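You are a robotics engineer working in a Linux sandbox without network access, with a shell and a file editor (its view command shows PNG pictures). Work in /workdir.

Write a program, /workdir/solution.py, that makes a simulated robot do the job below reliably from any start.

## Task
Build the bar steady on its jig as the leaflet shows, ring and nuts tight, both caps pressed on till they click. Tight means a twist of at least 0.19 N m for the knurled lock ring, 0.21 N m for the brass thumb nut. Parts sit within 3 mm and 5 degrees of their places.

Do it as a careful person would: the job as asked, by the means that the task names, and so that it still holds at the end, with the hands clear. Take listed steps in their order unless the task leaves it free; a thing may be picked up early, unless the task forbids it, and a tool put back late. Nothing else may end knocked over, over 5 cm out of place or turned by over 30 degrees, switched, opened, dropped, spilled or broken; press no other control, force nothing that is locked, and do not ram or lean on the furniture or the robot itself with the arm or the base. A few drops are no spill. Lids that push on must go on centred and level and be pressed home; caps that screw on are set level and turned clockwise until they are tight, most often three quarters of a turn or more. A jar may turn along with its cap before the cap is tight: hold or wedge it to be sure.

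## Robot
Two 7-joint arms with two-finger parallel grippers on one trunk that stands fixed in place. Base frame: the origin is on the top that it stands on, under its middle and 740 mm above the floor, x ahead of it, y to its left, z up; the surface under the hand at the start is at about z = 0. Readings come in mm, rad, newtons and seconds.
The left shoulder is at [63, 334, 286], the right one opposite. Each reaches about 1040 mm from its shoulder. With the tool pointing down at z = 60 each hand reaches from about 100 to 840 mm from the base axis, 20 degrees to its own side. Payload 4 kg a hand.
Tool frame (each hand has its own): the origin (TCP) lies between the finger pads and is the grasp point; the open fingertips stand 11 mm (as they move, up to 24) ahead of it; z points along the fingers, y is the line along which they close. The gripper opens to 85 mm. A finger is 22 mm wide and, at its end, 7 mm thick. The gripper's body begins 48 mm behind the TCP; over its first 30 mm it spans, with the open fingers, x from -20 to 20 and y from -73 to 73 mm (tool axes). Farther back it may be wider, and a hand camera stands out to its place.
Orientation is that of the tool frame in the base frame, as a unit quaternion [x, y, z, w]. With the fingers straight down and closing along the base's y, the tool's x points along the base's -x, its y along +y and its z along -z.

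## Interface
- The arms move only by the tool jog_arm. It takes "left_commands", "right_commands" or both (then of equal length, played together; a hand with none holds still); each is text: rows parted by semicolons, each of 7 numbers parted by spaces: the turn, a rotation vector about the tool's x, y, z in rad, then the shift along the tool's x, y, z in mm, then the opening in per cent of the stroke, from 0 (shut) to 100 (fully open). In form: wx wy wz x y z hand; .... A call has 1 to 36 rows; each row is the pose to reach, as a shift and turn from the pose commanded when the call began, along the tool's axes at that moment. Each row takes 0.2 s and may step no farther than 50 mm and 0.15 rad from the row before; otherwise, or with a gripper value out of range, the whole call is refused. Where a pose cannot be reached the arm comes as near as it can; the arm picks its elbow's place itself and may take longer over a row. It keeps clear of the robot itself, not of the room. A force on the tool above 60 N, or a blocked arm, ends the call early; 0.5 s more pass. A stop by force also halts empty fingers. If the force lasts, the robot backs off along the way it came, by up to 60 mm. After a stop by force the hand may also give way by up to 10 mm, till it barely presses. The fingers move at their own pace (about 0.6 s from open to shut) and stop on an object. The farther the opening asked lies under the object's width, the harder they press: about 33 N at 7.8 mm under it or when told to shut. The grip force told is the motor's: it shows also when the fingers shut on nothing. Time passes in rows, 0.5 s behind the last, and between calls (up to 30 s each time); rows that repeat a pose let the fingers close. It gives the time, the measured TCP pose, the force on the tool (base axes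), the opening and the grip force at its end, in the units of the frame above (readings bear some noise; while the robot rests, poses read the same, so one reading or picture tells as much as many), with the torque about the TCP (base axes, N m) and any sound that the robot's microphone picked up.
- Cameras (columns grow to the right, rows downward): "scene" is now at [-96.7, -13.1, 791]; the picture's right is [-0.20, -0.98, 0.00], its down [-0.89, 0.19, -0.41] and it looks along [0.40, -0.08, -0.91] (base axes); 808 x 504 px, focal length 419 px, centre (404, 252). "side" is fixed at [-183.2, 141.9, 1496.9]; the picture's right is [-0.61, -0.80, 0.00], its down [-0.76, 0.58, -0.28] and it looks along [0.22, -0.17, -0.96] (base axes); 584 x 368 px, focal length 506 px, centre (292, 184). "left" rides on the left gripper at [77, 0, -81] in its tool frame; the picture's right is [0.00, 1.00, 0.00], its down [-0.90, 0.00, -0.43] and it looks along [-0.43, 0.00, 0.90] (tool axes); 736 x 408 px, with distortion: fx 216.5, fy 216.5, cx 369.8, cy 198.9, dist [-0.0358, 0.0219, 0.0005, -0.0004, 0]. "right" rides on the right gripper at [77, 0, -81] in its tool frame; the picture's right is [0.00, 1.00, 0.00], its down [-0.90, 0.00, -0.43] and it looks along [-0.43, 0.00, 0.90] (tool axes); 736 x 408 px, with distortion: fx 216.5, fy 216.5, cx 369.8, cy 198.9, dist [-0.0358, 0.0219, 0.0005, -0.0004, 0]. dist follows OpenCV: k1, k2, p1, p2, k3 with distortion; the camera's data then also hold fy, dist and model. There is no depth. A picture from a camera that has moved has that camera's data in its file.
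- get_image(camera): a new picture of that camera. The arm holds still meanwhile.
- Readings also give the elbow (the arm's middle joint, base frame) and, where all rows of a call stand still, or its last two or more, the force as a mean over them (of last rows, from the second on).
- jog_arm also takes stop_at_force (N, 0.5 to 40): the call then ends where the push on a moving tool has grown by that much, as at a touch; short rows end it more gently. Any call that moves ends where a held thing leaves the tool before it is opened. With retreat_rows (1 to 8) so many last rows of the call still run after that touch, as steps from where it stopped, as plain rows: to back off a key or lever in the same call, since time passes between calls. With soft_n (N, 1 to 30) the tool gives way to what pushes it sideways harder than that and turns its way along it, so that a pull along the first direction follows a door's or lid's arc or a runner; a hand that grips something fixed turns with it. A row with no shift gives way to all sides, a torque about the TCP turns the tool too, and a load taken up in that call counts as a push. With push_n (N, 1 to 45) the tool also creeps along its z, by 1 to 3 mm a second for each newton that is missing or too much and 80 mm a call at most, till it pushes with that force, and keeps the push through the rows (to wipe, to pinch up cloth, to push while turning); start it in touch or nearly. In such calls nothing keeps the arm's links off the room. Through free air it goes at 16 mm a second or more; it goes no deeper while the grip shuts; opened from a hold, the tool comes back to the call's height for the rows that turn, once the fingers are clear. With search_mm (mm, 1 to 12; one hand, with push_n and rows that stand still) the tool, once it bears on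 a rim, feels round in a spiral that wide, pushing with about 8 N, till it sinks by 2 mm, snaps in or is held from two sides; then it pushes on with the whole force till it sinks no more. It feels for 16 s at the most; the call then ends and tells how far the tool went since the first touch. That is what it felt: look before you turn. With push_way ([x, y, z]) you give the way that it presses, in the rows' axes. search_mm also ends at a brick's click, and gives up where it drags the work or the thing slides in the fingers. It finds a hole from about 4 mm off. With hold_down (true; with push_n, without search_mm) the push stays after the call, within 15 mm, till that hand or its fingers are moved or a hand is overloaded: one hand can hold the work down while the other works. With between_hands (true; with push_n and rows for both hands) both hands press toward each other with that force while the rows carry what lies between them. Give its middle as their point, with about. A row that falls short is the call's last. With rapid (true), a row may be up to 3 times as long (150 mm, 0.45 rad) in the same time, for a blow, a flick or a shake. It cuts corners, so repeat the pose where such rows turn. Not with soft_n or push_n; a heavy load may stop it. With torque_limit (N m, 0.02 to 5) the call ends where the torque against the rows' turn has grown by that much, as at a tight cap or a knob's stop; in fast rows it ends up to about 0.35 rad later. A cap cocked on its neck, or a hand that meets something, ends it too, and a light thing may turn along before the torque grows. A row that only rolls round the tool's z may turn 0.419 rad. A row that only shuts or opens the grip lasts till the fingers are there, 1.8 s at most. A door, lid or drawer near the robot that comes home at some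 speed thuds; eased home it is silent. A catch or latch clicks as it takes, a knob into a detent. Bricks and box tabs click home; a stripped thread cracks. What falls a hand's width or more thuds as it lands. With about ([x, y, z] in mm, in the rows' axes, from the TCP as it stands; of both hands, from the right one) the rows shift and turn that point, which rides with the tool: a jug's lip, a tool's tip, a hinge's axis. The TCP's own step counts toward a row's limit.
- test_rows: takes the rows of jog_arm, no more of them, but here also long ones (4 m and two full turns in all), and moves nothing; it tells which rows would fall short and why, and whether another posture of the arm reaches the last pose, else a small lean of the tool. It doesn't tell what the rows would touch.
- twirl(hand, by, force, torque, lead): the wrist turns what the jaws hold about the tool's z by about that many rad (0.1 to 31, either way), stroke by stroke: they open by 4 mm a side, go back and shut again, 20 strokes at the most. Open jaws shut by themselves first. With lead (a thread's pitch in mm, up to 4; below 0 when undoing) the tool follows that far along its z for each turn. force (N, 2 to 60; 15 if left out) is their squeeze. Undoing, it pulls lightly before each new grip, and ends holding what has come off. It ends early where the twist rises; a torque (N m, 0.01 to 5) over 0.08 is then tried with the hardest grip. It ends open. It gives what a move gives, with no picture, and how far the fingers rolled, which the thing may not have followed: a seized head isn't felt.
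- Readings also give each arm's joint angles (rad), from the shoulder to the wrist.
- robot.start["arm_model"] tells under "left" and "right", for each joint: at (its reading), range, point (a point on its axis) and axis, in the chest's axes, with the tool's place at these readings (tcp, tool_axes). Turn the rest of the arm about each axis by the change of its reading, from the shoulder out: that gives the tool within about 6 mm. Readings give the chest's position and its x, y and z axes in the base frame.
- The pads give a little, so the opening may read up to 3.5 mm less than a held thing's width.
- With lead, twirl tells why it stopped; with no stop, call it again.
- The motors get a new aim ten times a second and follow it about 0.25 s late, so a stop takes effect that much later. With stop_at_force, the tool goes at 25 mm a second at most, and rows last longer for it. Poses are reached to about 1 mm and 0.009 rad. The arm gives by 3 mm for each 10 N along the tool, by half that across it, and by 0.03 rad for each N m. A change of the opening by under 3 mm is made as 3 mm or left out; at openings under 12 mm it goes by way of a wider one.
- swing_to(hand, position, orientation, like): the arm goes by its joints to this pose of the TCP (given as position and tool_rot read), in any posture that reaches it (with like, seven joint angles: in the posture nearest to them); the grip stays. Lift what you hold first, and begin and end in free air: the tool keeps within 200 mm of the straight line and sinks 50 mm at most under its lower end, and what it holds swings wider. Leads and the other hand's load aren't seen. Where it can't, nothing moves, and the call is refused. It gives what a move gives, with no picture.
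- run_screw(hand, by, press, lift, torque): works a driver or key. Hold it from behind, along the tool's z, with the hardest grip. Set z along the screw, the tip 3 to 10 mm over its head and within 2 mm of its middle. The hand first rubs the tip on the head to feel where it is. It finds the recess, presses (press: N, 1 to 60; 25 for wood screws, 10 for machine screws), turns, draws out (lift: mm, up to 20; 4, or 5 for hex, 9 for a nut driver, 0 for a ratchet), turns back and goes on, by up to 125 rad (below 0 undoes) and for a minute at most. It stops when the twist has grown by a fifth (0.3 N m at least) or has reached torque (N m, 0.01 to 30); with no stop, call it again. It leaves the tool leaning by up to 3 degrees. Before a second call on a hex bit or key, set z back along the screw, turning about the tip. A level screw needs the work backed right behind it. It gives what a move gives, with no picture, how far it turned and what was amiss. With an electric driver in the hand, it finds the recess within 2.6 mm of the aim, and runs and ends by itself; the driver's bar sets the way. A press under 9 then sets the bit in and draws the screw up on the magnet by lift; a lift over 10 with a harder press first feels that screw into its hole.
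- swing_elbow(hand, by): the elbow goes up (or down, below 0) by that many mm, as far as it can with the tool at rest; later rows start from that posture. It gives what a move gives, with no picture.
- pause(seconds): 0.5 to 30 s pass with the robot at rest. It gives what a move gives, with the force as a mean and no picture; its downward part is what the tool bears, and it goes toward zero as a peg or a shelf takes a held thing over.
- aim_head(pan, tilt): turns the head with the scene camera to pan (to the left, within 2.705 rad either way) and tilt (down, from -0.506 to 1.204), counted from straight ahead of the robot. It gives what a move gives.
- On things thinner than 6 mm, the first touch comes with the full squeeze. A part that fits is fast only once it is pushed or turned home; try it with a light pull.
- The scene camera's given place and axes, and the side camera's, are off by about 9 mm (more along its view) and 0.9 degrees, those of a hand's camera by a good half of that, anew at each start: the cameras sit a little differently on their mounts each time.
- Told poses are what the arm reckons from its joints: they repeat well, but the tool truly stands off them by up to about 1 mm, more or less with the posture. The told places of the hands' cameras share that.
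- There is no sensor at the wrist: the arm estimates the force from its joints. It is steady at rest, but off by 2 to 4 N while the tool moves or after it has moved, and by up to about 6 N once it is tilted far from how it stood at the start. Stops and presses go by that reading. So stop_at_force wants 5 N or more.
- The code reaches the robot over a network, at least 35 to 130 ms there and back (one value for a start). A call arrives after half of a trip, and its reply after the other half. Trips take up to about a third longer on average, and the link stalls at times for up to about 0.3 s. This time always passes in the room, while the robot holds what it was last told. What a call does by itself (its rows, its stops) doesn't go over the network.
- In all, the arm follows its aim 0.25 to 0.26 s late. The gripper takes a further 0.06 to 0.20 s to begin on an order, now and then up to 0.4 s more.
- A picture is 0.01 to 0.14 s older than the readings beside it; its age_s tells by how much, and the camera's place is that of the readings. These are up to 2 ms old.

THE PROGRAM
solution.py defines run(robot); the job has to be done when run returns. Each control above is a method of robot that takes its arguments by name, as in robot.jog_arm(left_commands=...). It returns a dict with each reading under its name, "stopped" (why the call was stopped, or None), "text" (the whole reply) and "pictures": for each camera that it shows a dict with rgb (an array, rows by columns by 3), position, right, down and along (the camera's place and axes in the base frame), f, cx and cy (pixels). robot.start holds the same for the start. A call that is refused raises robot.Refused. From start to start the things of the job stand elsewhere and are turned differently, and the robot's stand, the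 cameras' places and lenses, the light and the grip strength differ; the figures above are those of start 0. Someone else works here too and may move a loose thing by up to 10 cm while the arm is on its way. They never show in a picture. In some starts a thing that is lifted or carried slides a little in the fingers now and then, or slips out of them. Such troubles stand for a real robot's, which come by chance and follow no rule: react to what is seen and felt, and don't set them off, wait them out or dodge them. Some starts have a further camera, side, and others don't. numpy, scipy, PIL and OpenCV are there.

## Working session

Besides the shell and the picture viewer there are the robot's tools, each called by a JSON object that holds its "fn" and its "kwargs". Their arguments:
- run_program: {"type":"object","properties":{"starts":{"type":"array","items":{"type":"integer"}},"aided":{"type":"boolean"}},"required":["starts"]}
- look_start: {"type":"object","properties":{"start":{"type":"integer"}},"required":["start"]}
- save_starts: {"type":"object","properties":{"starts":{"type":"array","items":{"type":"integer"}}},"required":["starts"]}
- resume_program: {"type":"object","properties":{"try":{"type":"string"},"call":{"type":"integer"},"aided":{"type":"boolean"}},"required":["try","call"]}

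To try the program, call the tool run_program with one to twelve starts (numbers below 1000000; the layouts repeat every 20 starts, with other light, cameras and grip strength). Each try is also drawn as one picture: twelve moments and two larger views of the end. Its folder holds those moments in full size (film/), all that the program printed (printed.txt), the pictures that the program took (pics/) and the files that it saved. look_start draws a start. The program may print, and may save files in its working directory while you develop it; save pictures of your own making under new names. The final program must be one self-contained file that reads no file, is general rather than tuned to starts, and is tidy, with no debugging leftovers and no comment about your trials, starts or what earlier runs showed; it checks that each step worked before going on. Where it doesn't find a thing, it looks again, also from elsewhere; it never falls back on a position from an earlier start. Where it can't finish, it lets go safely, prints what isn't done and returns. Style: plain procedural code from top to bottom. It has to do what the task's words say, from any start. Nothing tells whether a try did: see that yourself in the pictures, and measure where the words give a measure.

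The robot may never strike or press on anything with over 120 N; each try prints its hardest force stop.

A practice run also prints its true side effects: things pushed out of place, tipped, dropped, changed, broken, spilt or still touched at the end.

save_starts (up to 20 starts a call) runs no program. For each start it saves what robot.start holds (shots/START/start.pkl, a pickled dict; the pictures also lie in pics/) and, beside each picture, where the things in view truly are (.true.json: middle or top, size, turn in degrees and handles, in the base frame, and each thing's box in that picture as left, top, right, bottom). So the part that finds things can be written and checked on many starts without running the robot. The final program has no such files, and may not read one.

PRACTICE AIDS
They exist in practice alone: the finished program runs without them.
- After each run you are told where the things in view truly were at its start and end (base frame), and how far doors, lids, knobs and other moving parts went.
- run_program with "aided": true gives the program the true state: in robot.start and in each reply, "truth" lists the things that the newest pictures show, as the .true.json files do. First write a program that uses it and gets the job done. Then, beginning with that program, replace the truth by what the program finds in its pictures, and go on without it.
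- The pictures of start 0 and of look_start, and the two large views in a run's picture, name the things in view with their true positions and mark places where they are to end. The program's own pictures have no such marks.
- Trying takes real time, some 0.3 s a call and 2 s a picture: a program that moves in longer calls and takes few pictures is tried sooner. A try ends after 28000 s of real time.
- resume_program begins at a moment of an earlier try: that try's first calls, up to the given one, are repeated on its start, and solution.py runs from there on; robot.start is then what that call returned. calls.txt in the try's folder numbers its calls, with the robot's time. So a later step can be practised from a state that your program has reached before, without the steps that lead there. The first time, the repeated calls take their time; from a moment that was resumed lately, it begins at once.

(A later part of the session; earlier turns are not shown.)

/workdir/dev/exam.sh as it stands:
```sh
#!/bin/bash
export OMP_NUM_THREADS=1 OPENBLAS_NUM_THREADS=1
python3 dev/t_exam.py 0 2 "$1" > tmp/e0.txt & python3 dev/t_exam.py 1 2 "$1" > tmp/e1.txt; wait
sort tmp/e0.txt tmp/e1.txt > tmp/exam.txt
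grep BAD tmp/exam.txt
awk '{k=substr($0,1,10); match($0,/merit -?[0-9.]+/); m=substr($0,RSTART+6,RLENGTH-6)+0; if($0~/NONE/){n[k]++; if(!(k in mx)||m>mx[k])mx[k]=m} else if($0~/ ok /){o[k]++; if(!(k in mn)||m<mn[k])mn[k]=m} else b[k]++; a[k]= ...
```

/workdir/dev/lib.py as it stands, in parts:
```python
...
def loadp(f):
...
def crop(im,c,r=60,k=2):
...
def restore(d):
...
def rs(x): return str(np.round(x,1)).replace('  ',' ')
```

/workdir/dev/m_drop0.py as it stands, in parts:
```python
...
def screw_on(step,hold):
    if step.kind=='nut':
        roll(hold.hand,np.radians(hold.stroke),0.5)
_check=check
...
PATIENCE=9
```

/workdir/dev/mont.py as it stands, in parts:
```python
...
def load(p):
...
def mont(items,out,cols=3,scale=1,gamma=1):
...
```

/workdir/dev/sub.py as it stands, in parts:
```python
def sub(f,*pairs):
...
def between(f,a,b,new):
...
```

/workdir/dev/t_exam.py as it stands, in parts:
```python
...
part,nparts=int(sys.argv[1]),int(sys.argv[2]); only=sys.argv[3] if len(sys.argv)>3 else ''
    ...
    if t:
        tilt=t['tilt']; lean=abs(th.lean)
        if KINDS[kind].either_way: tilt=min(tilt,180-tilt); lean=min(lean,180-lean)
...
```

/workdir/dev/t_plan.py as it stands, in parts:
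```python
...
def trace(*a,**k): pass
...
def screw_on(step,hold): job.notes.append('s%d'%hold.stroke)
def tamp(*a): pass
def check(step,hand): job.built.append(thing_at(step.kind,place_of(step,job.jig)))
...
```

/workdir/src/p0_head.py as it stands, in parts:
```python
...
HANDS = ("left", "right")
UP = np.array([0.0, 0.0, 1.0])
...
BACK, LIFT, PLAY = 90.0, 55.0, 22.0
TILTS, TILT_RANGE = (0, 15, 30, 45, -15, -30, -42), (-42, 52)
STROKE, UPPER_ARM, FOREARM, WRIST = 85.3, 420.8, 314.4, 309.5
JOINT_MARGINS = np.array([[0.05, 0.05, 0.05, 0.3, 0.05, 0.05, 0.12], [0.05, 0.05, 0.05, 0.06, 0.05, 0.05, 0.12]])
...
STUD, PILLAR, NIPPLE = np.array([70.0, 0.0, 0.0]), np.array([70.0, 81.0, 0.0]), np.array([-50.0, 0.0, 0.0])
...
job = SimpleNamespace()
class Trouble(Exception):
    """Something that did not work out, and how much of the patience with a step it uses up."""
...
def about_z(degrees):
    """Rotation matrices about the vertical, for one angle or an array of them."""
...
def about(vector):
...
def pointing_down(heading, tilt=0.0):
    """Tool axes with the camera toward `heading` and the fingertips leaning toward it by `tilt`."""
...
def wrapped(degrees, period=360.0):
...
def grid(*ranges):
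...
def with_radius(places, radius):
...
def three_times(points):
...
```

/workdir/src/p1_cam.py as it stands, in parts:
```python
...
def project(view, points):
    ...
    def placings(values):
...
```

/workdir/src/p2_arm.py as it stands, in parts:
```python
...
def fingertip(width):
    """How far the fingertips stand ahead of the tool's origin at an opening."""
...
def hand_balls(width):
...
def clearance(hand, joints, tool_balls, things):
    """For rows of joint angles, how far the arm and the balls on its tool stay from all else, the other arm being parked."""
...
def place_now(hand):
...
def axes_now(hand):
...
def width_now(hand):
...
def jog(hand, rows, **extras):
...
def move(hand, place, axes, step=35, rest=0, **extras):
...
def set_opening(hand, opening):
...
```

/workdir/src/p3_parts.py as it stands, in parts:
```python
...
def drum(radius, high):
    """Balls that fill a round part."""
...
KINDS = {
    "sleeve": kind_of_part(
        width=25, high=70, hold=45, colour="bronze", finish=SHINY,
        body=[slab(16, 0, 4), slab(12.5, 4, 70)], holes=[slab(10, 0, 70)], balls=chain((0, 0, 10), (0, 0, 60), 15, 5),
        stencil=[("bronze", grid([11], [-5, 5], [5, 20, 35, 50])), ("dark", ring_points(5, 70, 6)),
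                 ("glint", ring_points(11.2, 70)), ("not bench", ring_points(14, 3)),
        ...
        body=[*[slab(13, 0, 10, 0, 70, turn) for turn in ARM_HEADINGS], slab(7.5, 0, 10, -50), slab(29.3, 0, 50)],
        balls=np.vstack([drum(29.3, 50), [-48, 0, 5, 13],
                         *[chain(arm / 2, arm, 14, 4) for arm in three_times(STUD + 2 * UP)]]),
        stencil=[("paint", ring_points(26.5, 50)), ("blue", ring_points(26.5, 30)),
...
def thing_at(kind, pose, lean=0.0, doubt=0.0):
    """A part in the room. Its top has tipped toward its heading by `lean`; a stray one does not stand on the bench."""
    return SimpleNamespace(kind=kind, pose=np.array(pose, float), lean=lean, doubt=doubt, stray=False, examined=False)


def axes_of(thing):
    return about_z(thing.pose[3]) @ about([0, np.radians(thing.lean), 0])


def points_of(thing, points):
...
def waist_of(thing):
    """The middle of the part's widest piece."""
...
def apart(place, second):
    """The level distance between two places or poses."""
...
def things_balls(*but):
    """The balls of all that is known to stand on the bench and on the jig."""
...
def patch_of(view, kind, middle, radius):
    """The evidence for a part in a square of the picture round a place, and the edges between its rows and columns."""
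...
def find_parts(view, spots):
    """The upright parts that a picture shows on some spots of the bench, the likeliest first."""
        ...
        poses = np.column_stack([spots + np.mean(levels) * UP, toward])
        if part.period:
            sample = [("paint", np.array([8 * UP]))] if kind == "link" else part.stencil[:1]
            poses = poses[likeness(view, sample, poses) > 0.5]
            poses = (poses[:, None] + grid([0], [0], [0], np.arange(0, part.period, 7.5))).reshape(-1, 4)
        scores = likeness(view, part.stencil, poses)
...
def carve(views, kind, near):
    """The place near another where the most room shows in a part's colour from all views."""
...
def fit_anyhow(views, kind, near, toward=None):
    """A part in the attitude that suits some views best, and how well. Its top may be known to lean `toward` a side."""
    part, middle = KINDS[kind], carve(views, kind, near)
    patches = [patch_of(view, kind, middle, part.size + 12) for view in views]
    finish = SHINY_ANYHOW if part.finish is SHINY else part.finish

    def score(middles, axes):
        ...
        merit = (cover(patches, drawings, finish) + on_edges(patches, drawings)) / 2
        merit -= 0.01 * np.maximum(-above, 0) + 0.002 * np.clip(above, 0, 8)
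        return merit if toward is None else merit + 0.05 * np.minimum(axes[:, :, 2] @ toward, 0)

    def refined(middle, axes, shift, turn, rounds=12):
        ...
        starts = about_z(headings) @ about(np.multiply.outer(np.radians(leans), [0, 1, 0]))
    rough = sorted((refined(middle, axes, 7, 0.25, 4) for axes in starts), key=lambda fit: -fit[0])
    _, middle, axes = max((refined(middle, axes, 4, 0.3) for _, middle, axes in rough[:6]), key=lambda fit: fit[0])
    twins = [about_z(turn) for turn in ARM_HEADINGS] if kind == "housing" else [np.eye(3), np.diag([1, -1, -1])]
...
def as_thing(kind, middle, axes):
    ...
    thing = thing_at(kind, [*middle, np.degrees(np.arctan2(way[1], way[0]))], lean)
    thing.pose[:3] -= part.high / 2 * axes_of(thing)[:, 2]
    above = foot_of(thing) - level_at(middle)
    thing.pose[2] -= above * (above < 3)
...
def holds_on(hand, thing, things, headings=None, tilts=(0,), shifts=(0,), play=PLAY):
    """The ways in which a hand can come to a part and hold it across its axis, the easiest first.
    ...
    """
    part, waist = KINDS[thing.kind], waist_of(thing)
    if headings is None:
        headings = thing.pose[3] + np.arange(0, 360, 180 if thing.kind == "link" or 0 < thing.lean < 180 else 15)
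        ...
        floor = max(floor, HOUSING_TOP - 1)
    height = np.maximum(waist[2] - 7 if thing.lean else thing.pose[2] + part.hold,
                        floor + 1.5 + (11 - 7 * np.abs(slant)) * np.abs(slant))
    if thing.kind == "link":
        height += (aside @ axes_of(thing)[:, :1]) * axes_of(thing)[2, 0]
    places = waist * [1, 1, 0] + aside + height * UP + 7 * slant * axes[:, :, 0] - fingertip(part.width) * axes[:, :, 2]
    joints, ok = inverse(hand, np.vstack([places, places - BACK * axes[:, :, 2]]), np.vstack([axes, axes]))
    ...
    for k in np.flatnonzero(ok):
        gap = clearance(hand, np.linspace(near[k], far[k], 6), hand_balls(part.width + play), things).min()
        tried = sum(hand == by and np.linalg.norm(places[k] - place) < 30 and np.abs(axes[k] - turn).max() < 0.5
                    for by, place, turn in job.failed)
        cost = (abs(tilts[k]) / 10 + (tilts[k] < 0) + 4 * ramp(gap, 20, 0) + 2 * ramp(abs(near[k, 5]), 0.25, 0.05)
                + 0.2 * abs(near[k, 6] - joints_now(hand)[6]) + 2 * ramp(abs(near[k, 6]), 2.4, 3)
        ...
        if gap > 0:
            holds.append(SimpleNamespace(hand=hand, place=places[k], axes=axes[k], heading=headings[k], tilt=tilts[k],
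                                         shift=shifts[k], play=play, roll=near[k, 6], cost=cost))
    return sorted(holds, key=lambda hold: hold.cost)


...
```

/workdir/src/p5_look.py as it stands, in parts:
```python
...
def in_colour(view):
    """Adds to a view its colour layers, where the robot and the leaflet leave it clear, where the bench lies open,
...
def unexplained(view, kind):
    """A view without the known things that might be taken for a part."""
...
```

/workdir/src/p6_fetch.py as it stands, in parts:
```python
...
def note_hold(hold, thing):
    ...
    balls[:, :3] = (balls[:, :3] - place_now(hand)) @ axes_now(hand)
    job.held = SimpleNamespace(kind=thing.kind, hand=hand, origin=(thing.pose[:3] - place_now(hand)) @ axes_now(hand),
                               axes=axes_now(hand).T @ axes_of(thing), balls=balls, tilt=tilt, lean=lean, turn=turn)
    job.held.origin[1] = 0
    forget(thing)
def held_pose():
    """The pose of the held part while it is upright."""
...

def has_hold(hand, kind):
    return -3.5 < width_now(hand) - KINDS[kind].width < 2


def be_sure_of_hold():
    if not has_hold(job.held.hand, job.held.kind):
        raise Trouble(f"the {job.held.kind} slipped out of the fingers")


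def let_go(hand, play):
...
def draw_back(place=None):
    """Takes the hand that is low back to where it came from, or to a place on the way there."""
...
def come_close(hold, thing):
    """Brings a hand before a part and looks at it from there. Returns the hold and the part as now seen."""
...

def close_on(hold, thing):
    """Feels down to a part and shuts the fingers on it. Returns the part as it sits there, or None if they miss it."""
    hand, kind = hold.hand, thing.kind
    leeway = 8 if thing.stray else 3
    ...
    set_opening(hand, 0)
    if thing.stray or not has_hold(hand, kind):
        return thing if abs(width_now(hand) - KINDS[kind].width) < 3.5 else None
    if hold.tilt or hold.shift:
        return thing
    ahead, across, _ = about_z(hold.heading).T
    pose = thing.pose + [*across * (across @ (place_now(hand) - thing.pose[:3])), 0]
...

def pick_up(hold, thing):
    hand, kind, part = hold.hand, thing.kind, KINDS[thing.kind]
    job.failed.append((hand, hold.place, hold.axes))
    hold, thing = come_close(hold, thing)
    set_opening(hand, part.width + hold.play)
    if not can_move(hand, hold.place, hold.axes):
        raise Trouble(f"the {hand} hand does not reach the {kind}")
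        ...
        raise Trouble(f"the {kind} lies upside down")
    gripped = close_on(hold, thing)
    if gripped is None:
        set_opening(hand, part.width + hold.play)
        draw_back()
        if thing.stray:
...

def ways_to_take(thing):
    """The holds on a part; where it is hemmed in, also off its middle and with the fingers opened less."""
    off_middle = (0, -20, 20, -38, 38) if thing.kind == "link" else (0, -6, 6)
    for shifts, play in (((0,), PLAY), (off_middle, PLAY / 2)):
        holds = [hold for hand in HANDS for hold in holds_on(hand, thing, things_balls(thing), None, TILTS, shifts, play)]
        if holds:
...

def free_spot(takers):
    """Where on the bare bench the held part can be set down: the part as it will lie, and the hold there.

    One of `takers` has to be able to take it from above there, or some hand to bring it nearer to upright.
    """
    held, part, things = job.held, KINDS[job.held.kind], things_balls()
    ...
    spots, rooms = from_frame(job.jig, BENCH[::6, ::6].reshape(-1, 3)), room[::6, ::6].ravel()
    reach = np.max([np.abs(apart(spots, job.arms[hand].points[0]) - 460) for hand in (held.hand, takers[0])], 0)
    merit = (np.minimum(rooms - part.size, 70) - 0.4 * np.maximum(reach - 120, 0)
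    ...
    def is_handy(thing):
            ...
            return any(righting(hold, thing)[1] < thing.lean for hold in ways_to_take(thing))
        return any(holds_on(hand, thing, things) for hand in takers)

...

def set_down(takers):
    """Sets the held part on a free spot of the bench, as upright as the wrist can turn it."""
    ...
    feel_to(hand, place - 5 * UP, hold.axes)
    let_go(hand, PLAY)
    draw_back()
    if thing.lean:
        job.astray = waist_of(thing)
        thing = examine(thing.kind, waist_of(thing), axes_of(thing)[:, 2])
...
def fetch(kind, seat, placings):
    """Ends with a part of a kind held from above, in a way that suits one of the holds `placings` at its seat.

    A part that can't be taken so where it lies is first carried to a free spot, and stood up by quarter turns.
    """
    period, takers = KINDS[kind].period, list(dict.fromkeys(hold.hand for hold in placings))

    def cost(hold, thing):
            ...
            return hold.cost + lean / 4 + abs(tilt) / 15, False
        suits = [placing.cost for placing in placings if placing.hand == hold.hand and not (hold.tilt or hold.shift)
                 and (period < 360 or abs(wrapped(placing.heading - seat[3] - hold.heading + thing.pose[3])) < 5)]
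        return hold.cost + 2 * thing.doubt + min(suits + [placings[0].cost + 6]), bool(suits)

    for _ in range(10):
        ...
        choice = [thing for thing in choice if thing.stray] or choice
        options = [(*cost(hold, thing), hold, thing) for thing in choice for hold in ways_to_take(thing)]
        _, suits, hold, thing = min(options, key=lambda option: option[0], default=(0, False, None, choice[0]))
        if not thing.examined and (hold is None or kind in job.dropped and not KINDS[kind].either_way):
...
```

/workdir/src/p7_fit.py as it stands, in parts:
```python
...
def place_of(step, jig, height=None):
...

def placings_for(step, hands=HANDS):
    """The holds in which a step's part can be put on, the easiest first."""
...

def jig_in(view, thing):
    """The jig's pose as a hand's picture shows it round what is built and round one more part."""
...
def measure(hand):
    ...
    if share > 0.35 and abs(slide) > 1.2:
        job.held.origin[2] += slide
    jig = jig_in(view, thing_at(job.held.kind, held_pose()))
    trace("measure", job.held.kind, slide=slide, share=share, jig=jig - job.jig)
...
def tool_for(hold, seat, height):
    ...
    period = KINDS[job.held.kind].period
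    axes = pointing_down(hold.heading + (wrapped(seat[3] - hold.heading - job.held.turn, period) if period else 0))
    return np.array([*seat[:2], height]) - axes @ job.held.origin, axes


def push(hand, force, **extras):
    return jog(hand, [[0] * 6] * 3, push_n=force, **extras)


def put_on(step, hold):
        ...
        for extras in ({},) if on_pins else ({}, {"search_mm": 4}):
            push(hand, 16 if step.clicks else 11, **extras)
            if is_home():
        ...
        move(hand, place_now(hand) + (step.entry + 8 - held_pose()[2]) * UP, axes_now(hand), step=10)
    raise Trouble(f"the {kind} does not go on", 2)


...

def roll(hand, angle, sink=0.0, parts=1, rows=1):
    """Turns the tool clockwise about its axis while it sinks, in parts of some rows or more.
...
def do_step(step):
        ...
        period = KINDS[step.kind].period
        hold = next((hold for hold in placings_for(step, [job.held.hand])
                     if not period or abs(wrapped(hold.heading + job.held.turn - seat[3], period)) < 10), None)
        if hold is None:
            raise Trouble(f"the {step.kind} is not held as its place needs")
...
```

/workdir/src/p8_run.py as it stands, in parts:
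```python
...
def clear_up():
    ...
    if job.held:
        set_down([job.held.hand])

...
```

```bash
cd /workdir && cp -r src src_old26 && cat dev/sub.py && python3 - <<'E'
import sys; sys.path.insert(0,'dev')
from sub import *
sub('p3_parts',
("""        balls=np.vstack([drum(29.3, 50), [-48, 0, 5, 13],
""","""        balls=np.vstack([drum(29.3, 50), [-48, 0, 5, 13], with_radius([NIPPLE, *three_times(STUD)] + 20 * UP, 5),
"""),
('''    """A part in the room. Its top has tipped toward its heading by `lean`; a stray one does not stand on the bench."""
    return SimpleNamespace(kind=kind, pose=np.array(pose, float), lean=lean, doubt=doubt, stray=False, examined=False)
''','''    """A part in the room. Its top has tipped toward its heading by `lean`; a stray one does not stand on the bench."""
    return SimpleNamespace(kind=kind, pose=np.array(pose, float), lean=lean, doubt=doubt, width=KINDS[kind].width,
                           on_edge=False, stray=False, examined=False)
'''),
("""    return about_z(thing.pose[3]) @ about([0, np.radians(thing.lean), 0])
""","""    return about_z(thing.pose[3]) @ about([0, np.radians(thing.lean), 0]) @ about([thing.on_edge * np.pi / 2, 0, 0])
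"""),
("""        merit -= 0.01 * np.maximum(-above, 0) + 0.002 * np.clip(above, 0, 8)
""","""        merit -= 0.01 * np.maximum(-above, 0) + 0.002 * np.clip(above, 0, 8)
        merit -= 0.01 * np.maximum(above - np.interp(apart(middles, job.jig), [35, 60], [75, 38]), 0)
"""),
("""    if part.period:
        starts = about_z(np.arange(0, part.period, 15))
""","""    if part.period:
        headings, rolls = grid(np.arange(0, part.period, 15), [0, 60, -60] if kind == "link" else [0]).T
        starts = about_z(headings) @ about(np.multiply.outer(np.radians(rolls), [1, 0, 0]))
"""),
("""    thing.pose[:3] -= part.high / 2 * axes_of(thing)[:, 2]
""","""    if kind == "link" and abs(axes[2, 1]) > axes[2, 2]:
        thing.on_edge, thing.width = True, part.high
    thing.pose[:3] -= part.high / 2 * axes_of(thing)[:, 2]
"""),
("""    height = np.maximum(waist[2] - 7 if thing.lean else thing.pose[2] + part.hold,
""","""    height = np.maximum(waist[2] - 7 if thing.lean or thing.on_edge else thing.pose[2] + KINDS[thing.kind].hold,
"""),
("""    part, waist = KINDS[thing.kind], waist_of(thing)
    if headings""","""    waist = waist_of(thing)
    if headings"""),
("7 * slant * axes[:, :, 0] - fingertip(part.width)","7 * slant * axes[:, :, 0] - fingertip(thing.width)"),
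("""        gap = clearance(hand, np.linspace(near[k], far[k], 6), hand_balls(part.width + play), things).min()
        tried = sum(hand == by and np.linalg.norm(places[k] - place) < 30 and np.abs(axes[k] - turn).max() < 0.5
                    for by, place, turn in job.failed)
""","""        path = near[k] + np.linspace(0, 1, 8)[:, None] ** 2 * (far[k] - near[k])
        gap = clearance(hand, path, hand_balls(thing.width + play), things).min()
        tried = sum(0.4 + 0.6 * (hand == old.hand and axes[k, :, 0] @ old.axes[:, 0] > 0) for old in job.failed
                    if np.linalg.norm(places[k] - old.place) < 30 and np.abs(np.diag(axes[k].T @ old.axes)).min() > 0.88)
"""),
("""            holds.append(SimpleNamespace(hand=hand, place=places[k], axes=axes[k], heading=headings[k], tilt=tilts[k],
                                         shift=shifts[k], play=play, roll=near[k, 6], cost=cost))
""","""            holds.append(SimpleNamespace(hand=hand, place=places[k], axes=axes[k], heading=headings[k], tilt=tilts[k],
                                         shift=shifts[k], grasp=(hand, tilts[k], shifts[k]), play=play, joints=near[k],
                                         cost=cost))
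"""),
)
sub('p6_fetch',
("""    job.held = SimpleNamespace(kind=thing.kind, hand=hand, origin=(thing.pose[:3] - place_now(hand)) @ axes_now(hand),
                               axes=axes_now(hand).T @ axes_of(thing), balls=balls, tilt=tilt, lean=lean, turn=turn)
""","""    job.held = SimpleNamespace(kind=thing.kind, width=thing.width, on_edge=thing.on_edge, hand=hand, grasp=hold.grasp,
                               origin=(thing.pose[:3] - place_now(hand)) @ axes_now(hand), balls=balls,
                               axes=axes_now(hand).T @ axes_of(thing), tilt=tilt, lean=lean, turn=turn)
"""),
("""def has_hold(hand, kind):
    return -3.5 < width_now(hand) - KINDS[kind].width < 2
""","""def has_hold(hand, width):
    return -3.5 < width_now(hand) - width < 2
"""),
("has_hold(job.held.hand, job.held.kind)","has_hold(job.held.hand, job.held.width)"),
('''def close_on(hold, thing):
    """Feels down to a part and shuts the fingers on it. Returns the part as it sits there, or None if they miss it."""
''','''def close_on(hold, thing, exact):
    """Feels down to a part and shuts the fingers on it. Returns the part as it sits there, or None if they miss it."""
'''),
("""    if thing.stray or not has_hold(hand, kind):
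        return thing if abs(width_now(hand) - KINDS[kind].width) < 3.5 else None
    if hold.tilt or hold.shift:
        return thing
""","""    if thing.stray or not has_hold(hand, thing.width):
        return thing if abs(width_now(hand) - thing.width) < 3.5 else None
    if (hold.tilt or hold.shift) and not exact:
        return thing
"""),
("def pick_up(hold, thing):","def pick_up(hold, thing, exact):"),
("    job.failed.append((hand, hold.place, hold.axes))\n","    job.failed.append(hold)\n"),
("""    hold, thing = come_close(hold, thing)
    set_opening(hand, part.width + hold.play)
""","""    hold, thing = come_close(hold, thing)
    set_opening(hand, thing.width + hold.play)
"""),
("""    gripped = close_on(hold, thing)
    if gripped is None:
        set_opening(hand, part.width + hold.play)
""","""    gripped = close_on(hold, thing, exact)
    if gripped is None:
        set_opening(hand, thing.width + hold.play)
"""),
('''def ways_to_take(thing):
    """The holds on a part; where it is hemmed in, also off its middle and with the fingers opened less."""
    off_middle = (0, -20, 20, -38, 38) if thing.kind == "link" else (0, -6, 6)
    for shifts, play in (((0,), PLAY), (off_middle, PLAY / 2)):
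''','''def ways_to_take(thing, shift=0):
    """The holds on a part; where it is hemmed in, also off its middle and with the fingers opened less."""
    for shifts, play in ((np.unique([0, shift]), PLAY), (LINK_SHIFTS if thing.kind == "link" else (0, -6, 6), PLAY / 2)):
'''),
('''def free_spot(takers):''','''def free_spot(grasps):'''),
('''    One of `takers` has to be able to take it from above there, or some hand to bring it nearer to upright.
''','''    One of some grasps (hand, tilt, shift) has to be possible on it there, or a hold that brings it nearer to upright.
'''),
("for hand in (held.hand, takers[0])]","for hand in (held.hand, grasps[0][0])]"),
("        return any(holds_on(hand, thing, things) for hand in takers)","        return any(holds_on(hand, thing, things, None, [tilt], [shift]) for hand, tilt, shift in grasps)"),
("def set_down(takers):","def set_down(grasps):"),
("free_spot(takers)","free_spot(grasps)"),
("""    let_go(hand, PLAY)
    draw_back()
    if thing.lean:
""","""    let_go(hand, PLAY * (1 + held.on_edge))
    if held.on_edge:
        for nudge in (12 * UP, (PLAY + 12) * hold.axes[:, 1]):
            move(hand, place_now(hand) + nudge, hold.axes, step=8)
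    draw_back()
    if thing.lean:
"""),
('''    """Ends with a part of a kind held from above, in a way that suits one of the holds `placings` at its seat.
''','''    """Ends with a part of a kind held in a way that suits one of the holds `placings` at its seat.
'''),
("    period, takers = KINDS[kind].period, list(dict.fromkeys(hold.hand for hold in placings))\n",
 "    period, grasps, best = KINDS[kind].period, list(dict.fromkeys(hold.grasp for hold in placings)), placings[0]\n"),
("""if placing.hand == hold.hand and not (hold.tilt or hold.shift)
""","""if placing.grasp == hold.grasp
"""),
("        return hold.cost + 2 * thing.doubt + min(suits + [placings[0].cost + 6]), bool(suits)\n",
 "        detour = best.cost + 6 + abs(best.tilt) / 7 + abs(best.shift) / 15\n        return hold.cost + 2 * thing.doubt + min(suits + [detour]), bool(suits)\n"),
("for hold in ways_to_take(thing)]\n        _, suits","for hold in ways_to_take(thing, best.shift)]\n        _, suits"),
("            pick_up(hold, thing)\n","            pick_up(hold, thing, suits)\n"),
("            set_down(takers)","            set_down(grasps)"),
)
sub('p0_head',
("TILTS, TILT_RANGE = (0, 15, 30, 45, -15, -30, -42), (-42, 52)\n","TILTS, TILT_RANGE, LINK_SHIFTS = (0, 15, 30, 45, -15, -30, -42), (-42, 52), (0, -20, 20, -38, 38)\n"))
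sub('p8_run',
("""not has_hold(job.held.hand, job.held.kind):
        job.astray = held_pose()[:3]
        let_go(job.held.hand, KINDS[job.held.kind].width)
""","""not has_hold(job.held.hand, job.held.width):
        job.astray = held_pose()[:3]
        let_go(job.held.hand, job.held.width)
"""),
("set_down([job.held.hand])","set_down([job.held.grasp, (job.held.hand, 0, 0)])"))
between('p7_fit','def placings_for','def jig_in','''def placings_for(step):
    """The holds in which a step's part can be put on, the easiest first. All have the same tilt and shift, and these
    are 0 unless there is little room for that."""
    seated = thing_at(step.kind, place_of(step, job.jig, step.seat))
    things = things_balls(*(thing for thing in job.loose if thing.stray and thing.kind == step.kind))
    holds = []
    for tilt, shift in product(TILTS[:1 if step.in_bore else None], LINK_SHIFTS[:3] if step.kind == "link" else [0]):
        found = [hold for hand in HANDS for hold in holds_on(hand, seated, things, None, [tilt], [shift], 12)]
        holds += [hold for hold in found if not step.lead or with_stroke(hold, found) >= 30]
        if any(hold.cost < 5 for hold in holds):
            break
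    if not holds:
        raise Trouble(f"no hand gets to the place of the {step.kind}", PATIENCE)
    holds.sort(key=lambda hold: hold.cost)
    return [hold for hold in holds if hold.grasp[1:] == holds[0].grasp[1:]]


def with_stroke(hold, holds):
    """Notes and returns how far a hand can turn clockwise from a hold; a short stroke makes the hold dearer."""
    hold.stroke, last = -15, hold
    while last and hold.stroke < 165:
        hold.stroke += 15
        last = next((then for then in holds if then.hand == hold.hand and abs(wrapped(last.heading - 15 - then.heading)) < 1
                     and np.abs(then.joints - last.joints).max() < 0.6 and abs(then.joints[6]) < 2.75), None)
    hold.cost += (165 - hold.stroke) / 20
    return hold.stroke


''')
sub('p7_fit',
("        job.held.origin[2] += slide\n","        job.held.origin -= slide * axes_now(hand)[2]\n"),
("""    axes = pointing_down(hold.heading + (wrapped(seat[3] - hold.heading - job.held.turn, period) if period else 0))
""","""    turn = wrapped(seat[3] - hold.heading - job.held.turn, period) if period else 0
    axes = pointing_down(hold.heading + turn, hold.tilt)
"""),
("""def push(hand, force, **extras):
    return jog(hand, [[0] * 6] * 3, push_n=force, **extras)
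""","""def push(hold, force, **extras):
    return jog(hold.hand, [[0] * 6] * 3, push_n=force, push_way=(-hold.axes[2]).tolist(), **extras)
"""),
("push(hand, 16 if","push(hold, 16 if"),
("""    raise Trouble(f"the {kind} does not go on", 2)
""","""    job.failed.append(hold)
    raise Trouble(f"the {kind} does not go on", 2)
"""),
("""                     if not period or abs(wrapped(hold.heading + job.held.turn - seat[3], period)) < 10), None)
""","""                     and (not period or abs(wrapped(hold.heading + job.held.turn - seat[3], period)) < 10)), None)
"""),
("for hold in placings_for(step, [job.held.hand])","for hold in placings_for(step) if hold.grasp == job.held.grasp"),
)
between('p7_fit','def roll(','def tamp','''def turn_about(hold, pivot, angle, sink=0.0, parts=1, rows=1):
    """Turns the tool clockwise about the vertical through a point of its own frame while it sinks, in parts of some
    rows or more. Returns the twists that it reads after the parts."""
    down, rows = -hold.axes[2], max(int(abs(angle) / parts / (0.145 if hold.tilt else 0.41)) + 1, rows)
    shares = np.linspace(0, 1 / parts, rows + 1)[1:, None]
    path = np.hstack([shares * angle * down, shares * sink * down + pivot - about(shares * angle * down) @ pivot])
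    return np.array([jog(hold.hand, path)[hold.hand + "_moment"][2] for _ in range(parts)])


def screw_on(step, hold):
    """Runs the held part down its thread stroke by stroke, and then tightens it with slow strokes in which the
    fingers slip on it with their hardest grip. The twist is told from that of the open fingers on their way back."""
    hand, stroke, travel = hold.hand, np.radians(hold.stroke), step.seat - step.pose[2]
    aside = (place_of(step, job.jig)[:3] - hold.place) * [1, 1, 0]
    middle, pivot = np.array([*held_pose()[:2], place_now(hand)[2]]) - aside, aside @ hold.axes
    sink, parts = step.lead * stroke / (2 * np.pi), round(hold.stroke / 20)
    job.astray = place_of(step, job.jig)[:3]

    def grip_anew(depth, parts):
        let_go(hand, 11)
        free = turn_about(hold, pivot, -stroke, parts=parts)
        move(hand, middle - min(depth, travel) * UP, hold.axes)
        set_opening(hand, 0)
        if not has_hold(hand, KINDS[step.kind].width):
            let_go(hand, PLAY)
            raise Trouble(f"the {step.kind} is gone from its thread", 2)
        return free.mean()

    for depth in np.arange(0, travel + 0.6 * step.lead, sink):
        if depth:
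            grip_anew(depth, 1)
        turn_about(hold, pivot, stroke, sink * (depth < travel))
    twists = []
    while len(twists) < 96:
        free = grip_anew(travel, parts)
        twists += list(turn_about(hold, pivot, stroke, parts=parts, rows=9) - free)
        grip = job.now[hand + "_finger_force"]
        trace("twist", step.kind, twist=np.mean(twists[-parts:]), grip=grip)
        needed = 16 if min(np.mean(twists[-8:]), np.mean(twists[-16:])) > 0.33 else 32 if grip > 28 else 48
        if len(twists) >= needed and np.mean(twists[-needed:]) > 0.003 * grip:
            job.astray = None
            return
    let_go(hand, 11)
    raise Trouble(f"the {step.kind} does not get tight", 4)


''')
E
sed -i 's/def pick_up(hold,thing): job.notes.append(.%s%d.%(hold.hand\[0\],hold.tilt)); _pu(hold,thing)/def pick_up(hold,thing,e): job.notes.append("%s%d"%(hold.hand[0],hold.tilt)); _pu(hold,thing,e)/; s/job.notes.append(.%s%.0f.%(hand\[0\].upper(),hold.cost))/job.notes.append("%s%.0f%s"%(hand[0].upper(),hold.cost,"(t%d,%d)"%(hold.tilt,hold.shift) if hold.tilt or hold.shift else ""))/' dev/t_plan.py
sed -i 's/roll(hold.hand,np.radians(hold.stroke),0.5)/turn_about(hold,np.zeros(3),np.radians(hold.stroke),0.5)/' dev/m_drop0.py
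python3 - <<'E'
import pickle,numpy as np
J=pickle.load(open('/workdir/tmp/jigs.pkl','rb')); J[15]=(np.array([161.5,244.6,0,0.]),J[15][1]); pickle.dump(J,open('/workdir/tmp/jigs.pkl','wb'))
E
export OMP_NUM_THREADS=1; python3 dev/t_plan.py 0 1 2 3 4 5 6 7 8 9 > tmp/p0.txt 2>&1 & python3 dev/t_plan.py 10 11 12 13 14 15 16 17 18 19; wait; cat tmp/p0.txt
```

```text
def sub(f,*pairs):
    f='/workdir/src/'+f.replace('.py','')+'.py'; s=open(f).read()
    for a,b in pairs:
        assert s.count(a)==1,(f,a,s.count(a)); s=s.replace(a,b)
    open(f,'w').write(s)
def between(f,a,b,new):
    f='/workdir/src/'+f.replace('.py','')+'.py'; s=open(f).read(); i=s.index(a); j=s.index(b,i+1) if b else len(s)
    open(f,'w').write(s[:i]+new+s[j:])
10 sle:r0.R0 hou:l0.L2^137 bea:r0.R3 spa:r0.R3 bea:r15.r0.R3 loc:l0.L2.s165 lin:r0.R2 lin:r0.R3 lin:r0.R2 nut:l0.L2.s165 nut:r0.R2.s165 nut:l0.L2.s165 red:l0.L3 yel:r0.R2 | z [ 67.  73.  96. 116.] 78 8s
11 sle:l0.L0 hou:l0.L2 bea:r0.R3 spa:r0.R3 bea:l0.L3 loc:r-30.l0.L2.s165^139 lin:r-15.r0.R2 lin:r-15.l0.L2 lin:r-15.r0.R2 nut:r0.R2.s165 nut:r0.R2.s165 nut:r0.l0.L2.s165 red:l0.L3 yel:r0.R2 | z [ 66.  81. 100. 118.] 102 11s
12 sle:r0.R0 hou:r0.R2 bea:r0.R3 spa:r0.R3 bea:l0.L3 loc:l-30.r0.R2.s165 lin:l0.L2 lin:r0.R2 lin:l15.r0.R2 nut:r0.R2.s165 nut:r0.R2.s165 nut:r-15.r0.R2.s165 red:l0.L3 yel:r0.R2 | z [ 67.  73.  91. 111.] 92 9s
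13 sle:l0.L0 hou:l0.L2 bea:r0.R3 spa:l0.L3 bea:l0.L3 loc:r15.l0.L2.s165^366 lin:l0.L2 lin:l0.r0.R3^368 lin:l-15.l0.L3 nut:r0.R2.s165 nut:r0.R2.s165 nut:l0.L2.s165 red:r-15.l0.L3^297 yel:r0.R2 | z [ 79. 172. 279. 347.] 105 17s
14 sle:l0.L0 hou:l0.L2 bea:r0.R3 spa:r0.R3 bea:l0.L3 loc:r0.R2.s165 lin:r0.R2 lin:r0.R3 lin:r0.R2 nut:r0.R2.s165 nut:r0.R2.s165 nut:l15.r0.R2.s165 red:l0.L3 yel:l-15.r0.R2 | z [ 63.  71.  87. 114.] 85 9s
15 sle:l0.r0.R0 hou:l0.r0.R2^375 bea:r0.R3^138 spa:l-30.r0.R3^248 bea:l0.r0.R3^358 loc:l-30.r15.R4(t15,0).s165^362 lin:r0.R2 lin:!!no hand gets to the place of the link lin:r0.R2 nut:r0.R3.s165 nut:!!no hand gets to the place of the nut nut:r15.r0.R3.s150 red:l-15.r-15.R6(t-15,0)^390 yel:l0.r0.R2^163 | z [ 72.  90. 167. 344.] 120 15s
16 sle:l0.L0 hou:l0.L2 bea:r0.R3 spa:l0.L3 bea:l0.L3 loc:r0.R2.s165 lin:l0.L2 lin:l0.L3 lin:r-15.r0.R2 nut:r0.R2.s165 nut:l0.L2.s165 nut:l15.l0.L2.s165 red:r0.R3 yel:r0.R2 | z [ 66.  74.  90. 113.] 76 8s
17 sle:r0.R0 hou:l0.L2^137 bea:r0.R3 spa:r0.R3 bea:r0.R3 loc:l0.L2.s165 lin:r0.R2 lin:r0.R3 lin:r0.R2 nut:r0.R2.s165 nut:l15.r0.R2.s165 nut:r-15.r0.R2.s165 red:r0.R3 yel:r0.R2 | z [ 63.  71.  92. 116.] 73 8s
18 sle:l0.r0.R0^345 hou:l-15.r0.R2^273 bea:r0.R3 spa:l0.r0.R3 bea:r0.R3 loc:r-15.r0.R2.s165 lin:r0.R2 lin:r0.R3 lin:l0.L2 nut:l0.L2.s165 nut:l0.r0.R2.s165 nut:l0.r0.R2.s165 red:l0.r0.R3 yel:l15.r0.R2 | z [ 64.  79. 113. 270.] 125 13s
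19 sle:l0.L0 hou:l0.L2 bea:l0.L3 spa:r0.R3 bea:l15.r0.R3 loc:l0.L2.s165 lin:r0.R2 lin:r0.R3 lin:r0.R2 nut:r0.R2.s165 nut:l0.L3.s165 nut:r-30.l0.L2.s165 red:r-30.l0.L3 yel:r0.R2 | z [ 66.  77.  92. 114.] 98 9s
0 sle:r0.R0 hou:l0.L2 bea:r-15.l0.L3 spa:l0.L3 bea:r-30.l0.L3 loc:l0.L2.s165 lin:r-15.r0.R2 lin:r-15.r0.R3 lin:r-15.r0.R2 nut:l0.L2.s165 nut:r0.R2.s165 nut:l0.L2.s165 red:r0.R3 yel:r0.R2 | z [ 65.  77.  99. 117.] 108 11s
1 sle:l0.L0 hou:l0.L2 bea:r0.R3 spa:r0.R3 bea:l-30.r0.R3 loc:l15.r0.R2.s165 lin:r0.R2 lin:r0.R3 lin:r0.l0.L2 nut:r0.R2.s165 nut:r0.R2.s165 nut:!!gone nut red:r0.R3 yel:l0.L2 | z [ 64.  73.  99. 117.] 87 9s
2 sle:l0.L0 hou:r0.R2 bea:r0.R3 spa:r0.R3 bea:r15.r0.R3 loc:l0.L2.s165 lin:r0.R2 lin:l0.L3 lin:r0.R2 nut:r0.R2.s165 nut:r0.R2.s165 nut:r-15.r0.R2.s165 red:l0.L3 yel:l15.r0.R2 | z [ 67.  73.  84. 116.] 78 9s
3 sle:l0.L0 hou:r0.R2 bea:l0.L3 spa:r0.R3 bea:r0.R3 loc:l0.L2.s165 lin:r0.R2 lin:l0.L3 lin:r0.R2 nut:l0.L2.s165 nut:r0.R2.s165 nut:r-15.r0.R2.s165 red:l0.L3 yel:l0.L2 | z [ 66.  75.  91. 114.] 91 8s
4 sle:r0.R0 hou:r0.R2 bea:r-15.r0.R3 spa:r0.R3 bea:l-30.l0.L3 loc:l15.l0.L2.s165 lin:r0.R2 lin:r0.l0.L3 lin:r0.l0.L2 nut:r0.R2.s165 nut:l-15.r0.R2.s165 nut:r-42.l0.L2.s165 red:l0.L3 yel:r0.R2 | z [ 63.  71.  86. 110.] 106 11s
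5 sle:l0.L0 hou:l0.L2^135 bea:l0.L3 spa:r0.R3 bea:l0.L3 loc:r-15.l0.L2.s165 lin:r0.R2 lin:r0.l0.L3 lin:r0.l0.L2 nut:r0.R2.s165 nut:l-15.r0.R2.s165 nut:l-30.l0.L2.s165 red:r0.l0.L3 yel:r0.R2 | z [ 60.  71.  83. 113.] 124 12s
6 sle:r0.R0 hou:l0.L2 bea:r0.R3 spa:r15.r0.R3 bea:r-15.r0.R3 loc:r0.R2.s165 lin:r0.R2 lin:l0.L2 lin:r0.R2 nut:r0.R2.s165 nut:l0.L2.s165 nut:r-42.l0.L2.s165 red:r0.R3 yel:r0.R2 | z [ 64.  73.  91. 110.] 86 9s
7 sle:r-30.l0.L0 hou:r0.R2 bea:r0.R3 spa:r-15.r0.R3 bea:l0.L3 loc:r0.R2.s165 lin:r0.R2 lin:r0.R2 lin:r0.R2 nut:l0.L2.s165 nut:l0.L2.s165 nut:l0.L2.s165 red:l0.L3 yel:r0.R2 | z [ 60.  73.  94. 115.] 73 8s
8 sle:l-15.l0.L0 hou:l0.L2 bea:r0.R3 spa:r0.R3 bea:l0.L3 loc:r0.R2.s165 lin:r0.R2 lin:r0.l0.L2 lin:r0.R2 nut:l15.l0.L2.s165 nut:r-30.r0.R2.s165 nut:l-30.l0.L2.s165 red:l0.L3 yel:r0.R2 | z [ 61.  70.  80. 110.] 95 9s
9 sle:l0.L0 hou:l0.L2 bea:l0.L3 spa:l0.L3 bea:r0.R3 loc:r0.R2.s165 lin:r0.R2 lin:r0.l0.L2 lin:r0.l0.L2 nut:r0.R2.s165 nut:r0.R2.s165 nut:r-30.l0.L2.s165 red:l0.L3 yel:r-15.r0.R2 | z [ 68.  80.  94. 115.] 90 9s
```

```bash
cd /workdir && python3 - <<'E'
import sys; sys.path.insert(0,'dev')
from sub import *
sub('p7_fit',("if any(hold.cost < 5 for hold in holds):","if any(hold.cost < 10 for hold in holds):"))
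E
export OMP_NUM_THREADS=1; python3 dev/t_plan.py 15 & RUNS="026" python3 dev/t_exam.py 0 1 link; wait
```

```text
link       02641  30 merit 0.84 err  0.9 lean   0 true  24 z 21 BAD 4s
link       02641  41 merit 0.71 err  0.7 lean   0 true   0 z 26 ok 4s
link       02643  30 merit 0.51 err 12.0 lean   7 true   0 z 26 BAD 4s
15 sle:l0.r0.R0 hou:l0.r0.R2^375 bea:r0.R3^138 spa:l-30.r0.R3^248 bea:l0.r0.R3^358 loc:l-30.r0.R6.s90^362 lin:r0.R2 lin:!!no hand gets to the place of the link lin:r0.R2 nut:r0.R3.s165 nut:!!no hand gets to the place of the nut nut:r15.r0.R3.s150 red:l-15.r-15.R6(t-15,0)^390 yel:l0.r0.R2^163 | z [ 71.  93. 188. 345.] 119 15s
link       02643  34 merit 0.63 err  2.4 lean   0 true   0 z 26 ok 4s
link       02643  44 merit 0.72 err  1.6 lean   0 true   0 z 26 ok 4s
link       02645  30 merit 0.55 err  7.3 lean   8 true  57 z 35 BAD 4s
link       02645  34 merit 0.51 err  8.7 lean  11 true  89 z 34 BAD 4s
link       02645  38 merit 0.55 err  9.0 lean  11 true  85 z 34 BAD 4s
link       02645  42 merit 0.57 err  8.1 lean  13 true  89 z 34 BAD 4s
link       02645  46 merit 0.51 err  8.3 lean   7 true  84 z 34 BAD 4s
link       02645  50 merit 0.58 err  4.4 lean  11 true  85 z 34 BAD 4s
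link       02645  54 merit 0.54 err  8.2 lean  13 true  85 z 34 BAD 4s
link       02645  58 merit 0.55 err  7.3 lean  11 true  87 z 34 BAD 3s
link       02645  66 merit 0.89 err  1.2 lean   0 true   0 z 16 ok 4s
link       02647  31 merit 0.72 err  4.0 lean   7 true   9 z 26 ok 4s
link       02649  30 merit 0.70 err  1.1 lean   0 true  90 z 35 BAD 3s
link       02649  34 merit 0.53 err  9.8 lean   0 true  90 z 35 BAD 3s
link       02649  46 merit 0.56 err  5.7 lean   5 true  90 z 35 BAD 3s
link       02649  58 merit 0.46 err  7.9 lean   9 true  90 z 35 BAD 4s
link       02657  30 merit 0.80 err  1.7 lean   5 true   6 z 22 ok 4s
link       02657  43 merit 0.73 err  0.5 lean   6 true   7 z 22 ok 4s
link       02657  47 merit 0.74 err  0.4 lean   7 true   7 z 22 ok 4s
link       02657  51 merit 0.84 err  0.4 lean   0 true   0 z 16 ok 4s
```

```bash
cd /workdir && cat > dev/t_edge.py <<'E'
exec(open('dev/lib.py').read())
def trace(*a,**k): pass
ims=[]
for run,p0,near in (('026_start45',30,[340,-253,20]),('026_start45',34,[349,-247,20]),('026_start49',34,[352,-247,20]),('026_start43',30,None))[:int(sys.argv[1])]:
    D=[loadp('runs/%s/p%03d.pkl'%(run,n)) for n in range(p0,p0+3)]; views=[]
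    for d in D:
        if hasattr(job,'arms'): del job.arms
        v=restore(d); views.append(unexplained(in_colour(v),'link'))
    t=min((t for t in D[0]['truth'] if t['name']=='short link'),key=lambda t:apart(np.array(t['centre']),job.jig))
    th,m=fit_anyhow(views,'link',np.array(near or t['centre'],float)); mid=waist_of(th)
    print(run,p0,'merit %.2f'%m,'edge',th.on_edge,'lean %.0f'%th.lean,'err(along,across,up)',rs((mid-t['centre'])@about_z(t['yaw'])),'yaw err %.0f'%wrapped(th.pose[3]-t['yaw'],180),t['tilt'])
    for v in views:
        im=np.uint8(v.rgb*np.where(v.free,1,0.5)[...,None]).copy(); c=project(v,np.array(t['centre'],float)); im=crop(im,c,100,2)
        for rim in project(v,points_of(th,KINDS['link'].body))[0]:
            cv2.polylines(im,[np.int32((rim-np.int32(c)+100+.5)*2)],True,(255,255,0),1)
        ims.append(im)
mont(ims,'tmp/a.png',cols=3)
E
python3 dev/t_edge.py 3
```

```text
026_start45 30 merit 0.55 edge True lean 6 err(along,across,up) [-8.1 -1.1 -2.2] yaw err 1 123
026_start45 34 merit 0.50 edge True lean 11 err(along,across,up) [-8.6 -0.5 -1.9] yaw err -0 91
026_start49 34 merit 0.52 edge True lean 7 err(along,across,up) [-9.8 1.7 1.4] yaw err 5 90
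```

View /workdir/tmp/a.png

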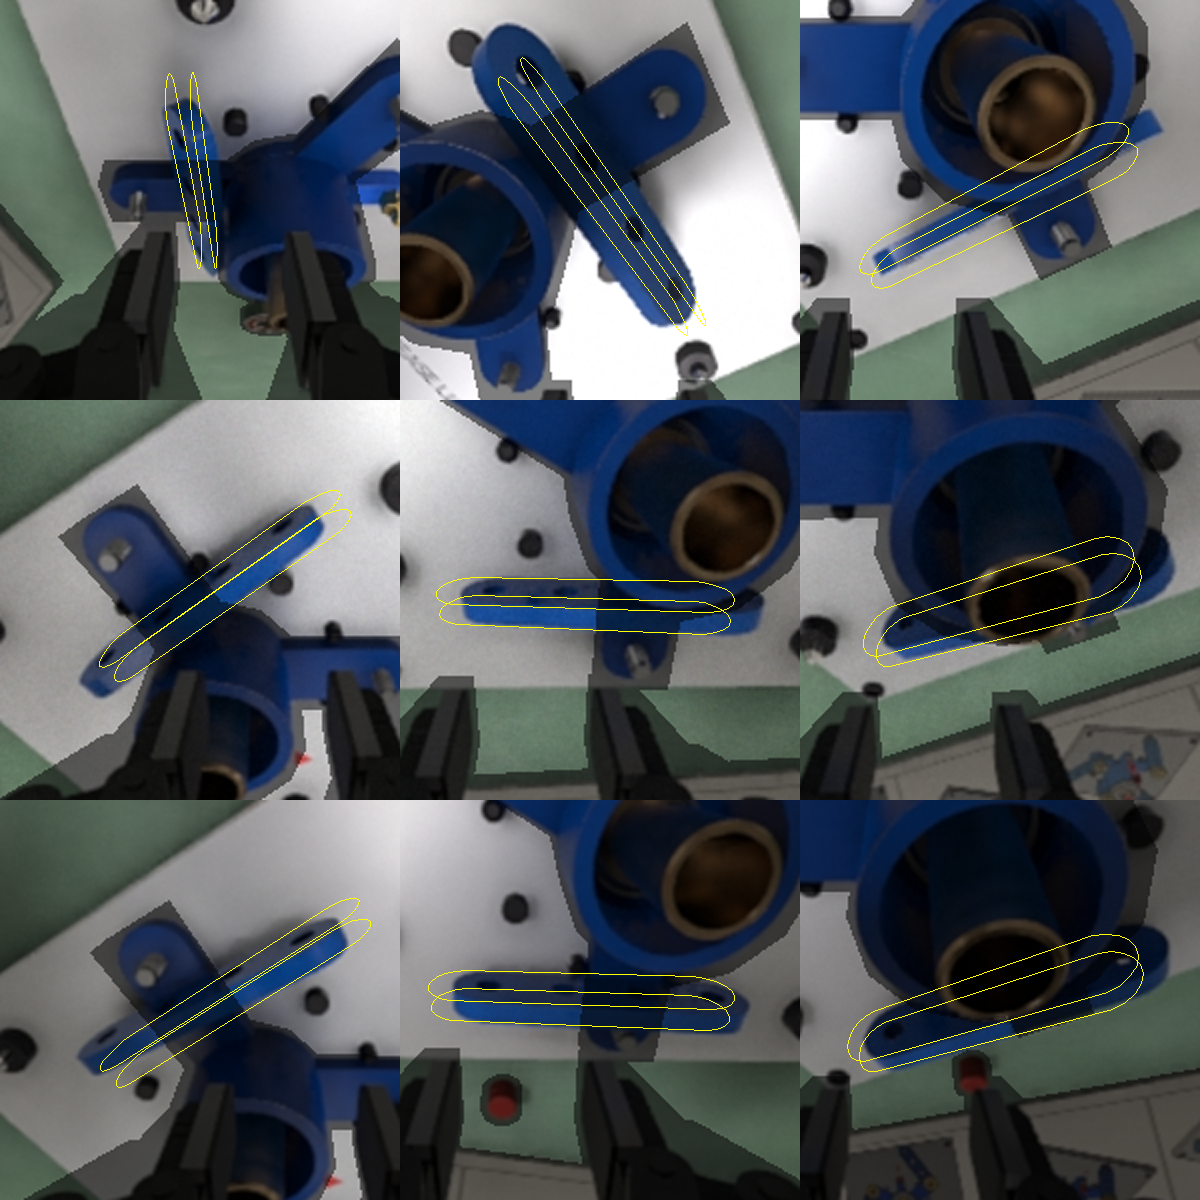

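```bash
cd /workdir && python3 - <<'E'
import sys; sys.path.insert(0,'dev')
from sub import *
sub('p3_parts',("""    part, middle = KINDS[kind], carve(views, kind, near)
    patches = [patch_of(view, kind, middle, part.size + 12) for view in views]
""","""    part, middle, reach = KINDS[kind], carve(views, kind, near), 15 if kind == "link" else 7
    patches = [patch_of(view, kind, middle, part.size + 1.7 * reach) for view in views]
"""),
("refined(middle, axes, 7, 0.25, 4)","refined(middle, axes, reach, 0.25, 4)"),
("refined(middle, axes, 4, 0.3)","refined(middle, axes, 0.6 * reach, 0.3)"))
s=open('dev/t_exam.py').read()
s=s.replace("tilt=t['tilt']; lean=abs(th.lean)","tilt=t['tilt']; lean=90 if th.on_edge else abs(th.lean)")
open('dev/t_exam.py','w').write(s)
E
RUNS="022 024 026" dev/exam.sh link; cat tmp/exam.txt
```

```text
link       02427  45 merit 0.83 err  0.3 lean   0 true  25 z 21 BAD 4s
link       02431  31 merit 0.84 err  0.6 lean   0 true  30 z 10 BAD 4s
link       02641  30 merit 0.81 err  0.7 lean   0 true  24 z 21 BAD 4s
link       02645  30 merit 0.64 err  0.9 lean  90 true  57 z 35 BAD 4s
link       ok 32 min 0.59 bad 4 none 0 max 
link       02213  90 merit 0.70 err  0.6 lean   0 true   0 z 26 ok 4s
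link       02421  30 merit 0.77 err  0.7 lean  13 true  15 z 29 ok 4s
link       02423  30 merit 0.76 err  0.4 lean   6 true   7 z 22 ok 4s
link       02423  40 merit 0.77 err  0.9 lean   5 true   7 z 21 ok 4s
link       02425  30 merit 0.71 err  1.9 lean   0 true   0 z 26 ok 4s
link       02425  38 merit 0.84 err  1.0 lean   0 true   0 z 16 ok 4s
link       02427  35 merit 0.74 err  2.0 lean   5 true  10 z 23 ok 4s
link       02427  45 merit 0.83 err  0.3 lean   0 true  25 z 21 BAD 4s
link       02429  42 merit 0.70 err  1.2 lean   6 true  10 z 23 ok 4s
link       02429  54 merit 0.84 err  1.6 lean   0 true   0 z 16 ok 4s
link       02431  31 merit 0.84 err  0.6 lean   0 true  30 z 10 BAD 4s
link       02431  45 merit 0.85 err  0.2 lean   0 true   0 z 16 ok 4s
link       02641  30 merit 0.81 err  0.7 lean   0 true  24 z 21 BAD 4s
link       02641  41 merit 0.69 err  0.7 lean   0 true   0 z 26 ok 4s
link       02643  30 merit 0.69 err  0.9 lean   0 true   0 z 26 ok 4s
link       02643  34 merit 0.73 err  0.7 lean   0 true   0 z 26 ok 4s
link       02643  44 merit 0.71 err  1.5 lean   0 true   0 z 26 ok 4s
link       02645  30 merit 0.64 err  0.9 lean  90 true  57 z 35 BAD 4s
link       02645  34 merit 0.60 err  1.2 lean  90 true  89 z 34 ok 4s
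link       02645  38 merit 0.65 err  0.7 lean  90 true  85 z 34 ok 4s
link       02645  42 merit 0.67 err  1.0 lean  90 true  89 z 34 ok 4s
link       02645  46 merit 0.61 err  1.2 lean  90 true  84 z 34 ok 3s
link       02645  50 merit 0.62 err  2.1 lean  90 true  85 z 34 ok 4s
link       02645  54 merit 0.63 err  1.3 lean  90 true  85 z 34 ok 4s
link       02645  58 merit 0.61 err  1.5 lean  90 true  87 z 34 ok 4s
link       02645  66 merit 0.85 err  1.1 lean   0 true   0 z 16 ok 4s
link       02647  31 merit 0.72 err  2.6 lean   8 true   9 z 26 ok 4s
link       02649  30 merit 0.72 err  1.7 lean  90 true  90 z 35 ok 4s
link       02649  34 merit 0.65 err  0.9 lean  90 true  90 z 35 ok 3s
link       02649  38 merit 0.66 err  1.3 lean  90 true  90 z 35 ok 4s
link       02649  46 merit 0.62 err  0.4 lean  90 true  90 z 35 ok 4s
link       02649  58 merit 0.59 err  0.9 lean  90 true  90 z 35 ok 3s
link       02657  30 merit 0.78 err  1.2 lean   5 true   6 z 22 ok 4s
link       02657  43 merit 0.70 err  0.2 lean   7 true   7 z 22 ok 4s
link       02657  47 merit 0.72 err  0.2 lean   7 true   7 z 22 ok 4s
link       02657  51 merit 0.82 err  0.4 lean   0 true   0 z 16 ok 4s
```

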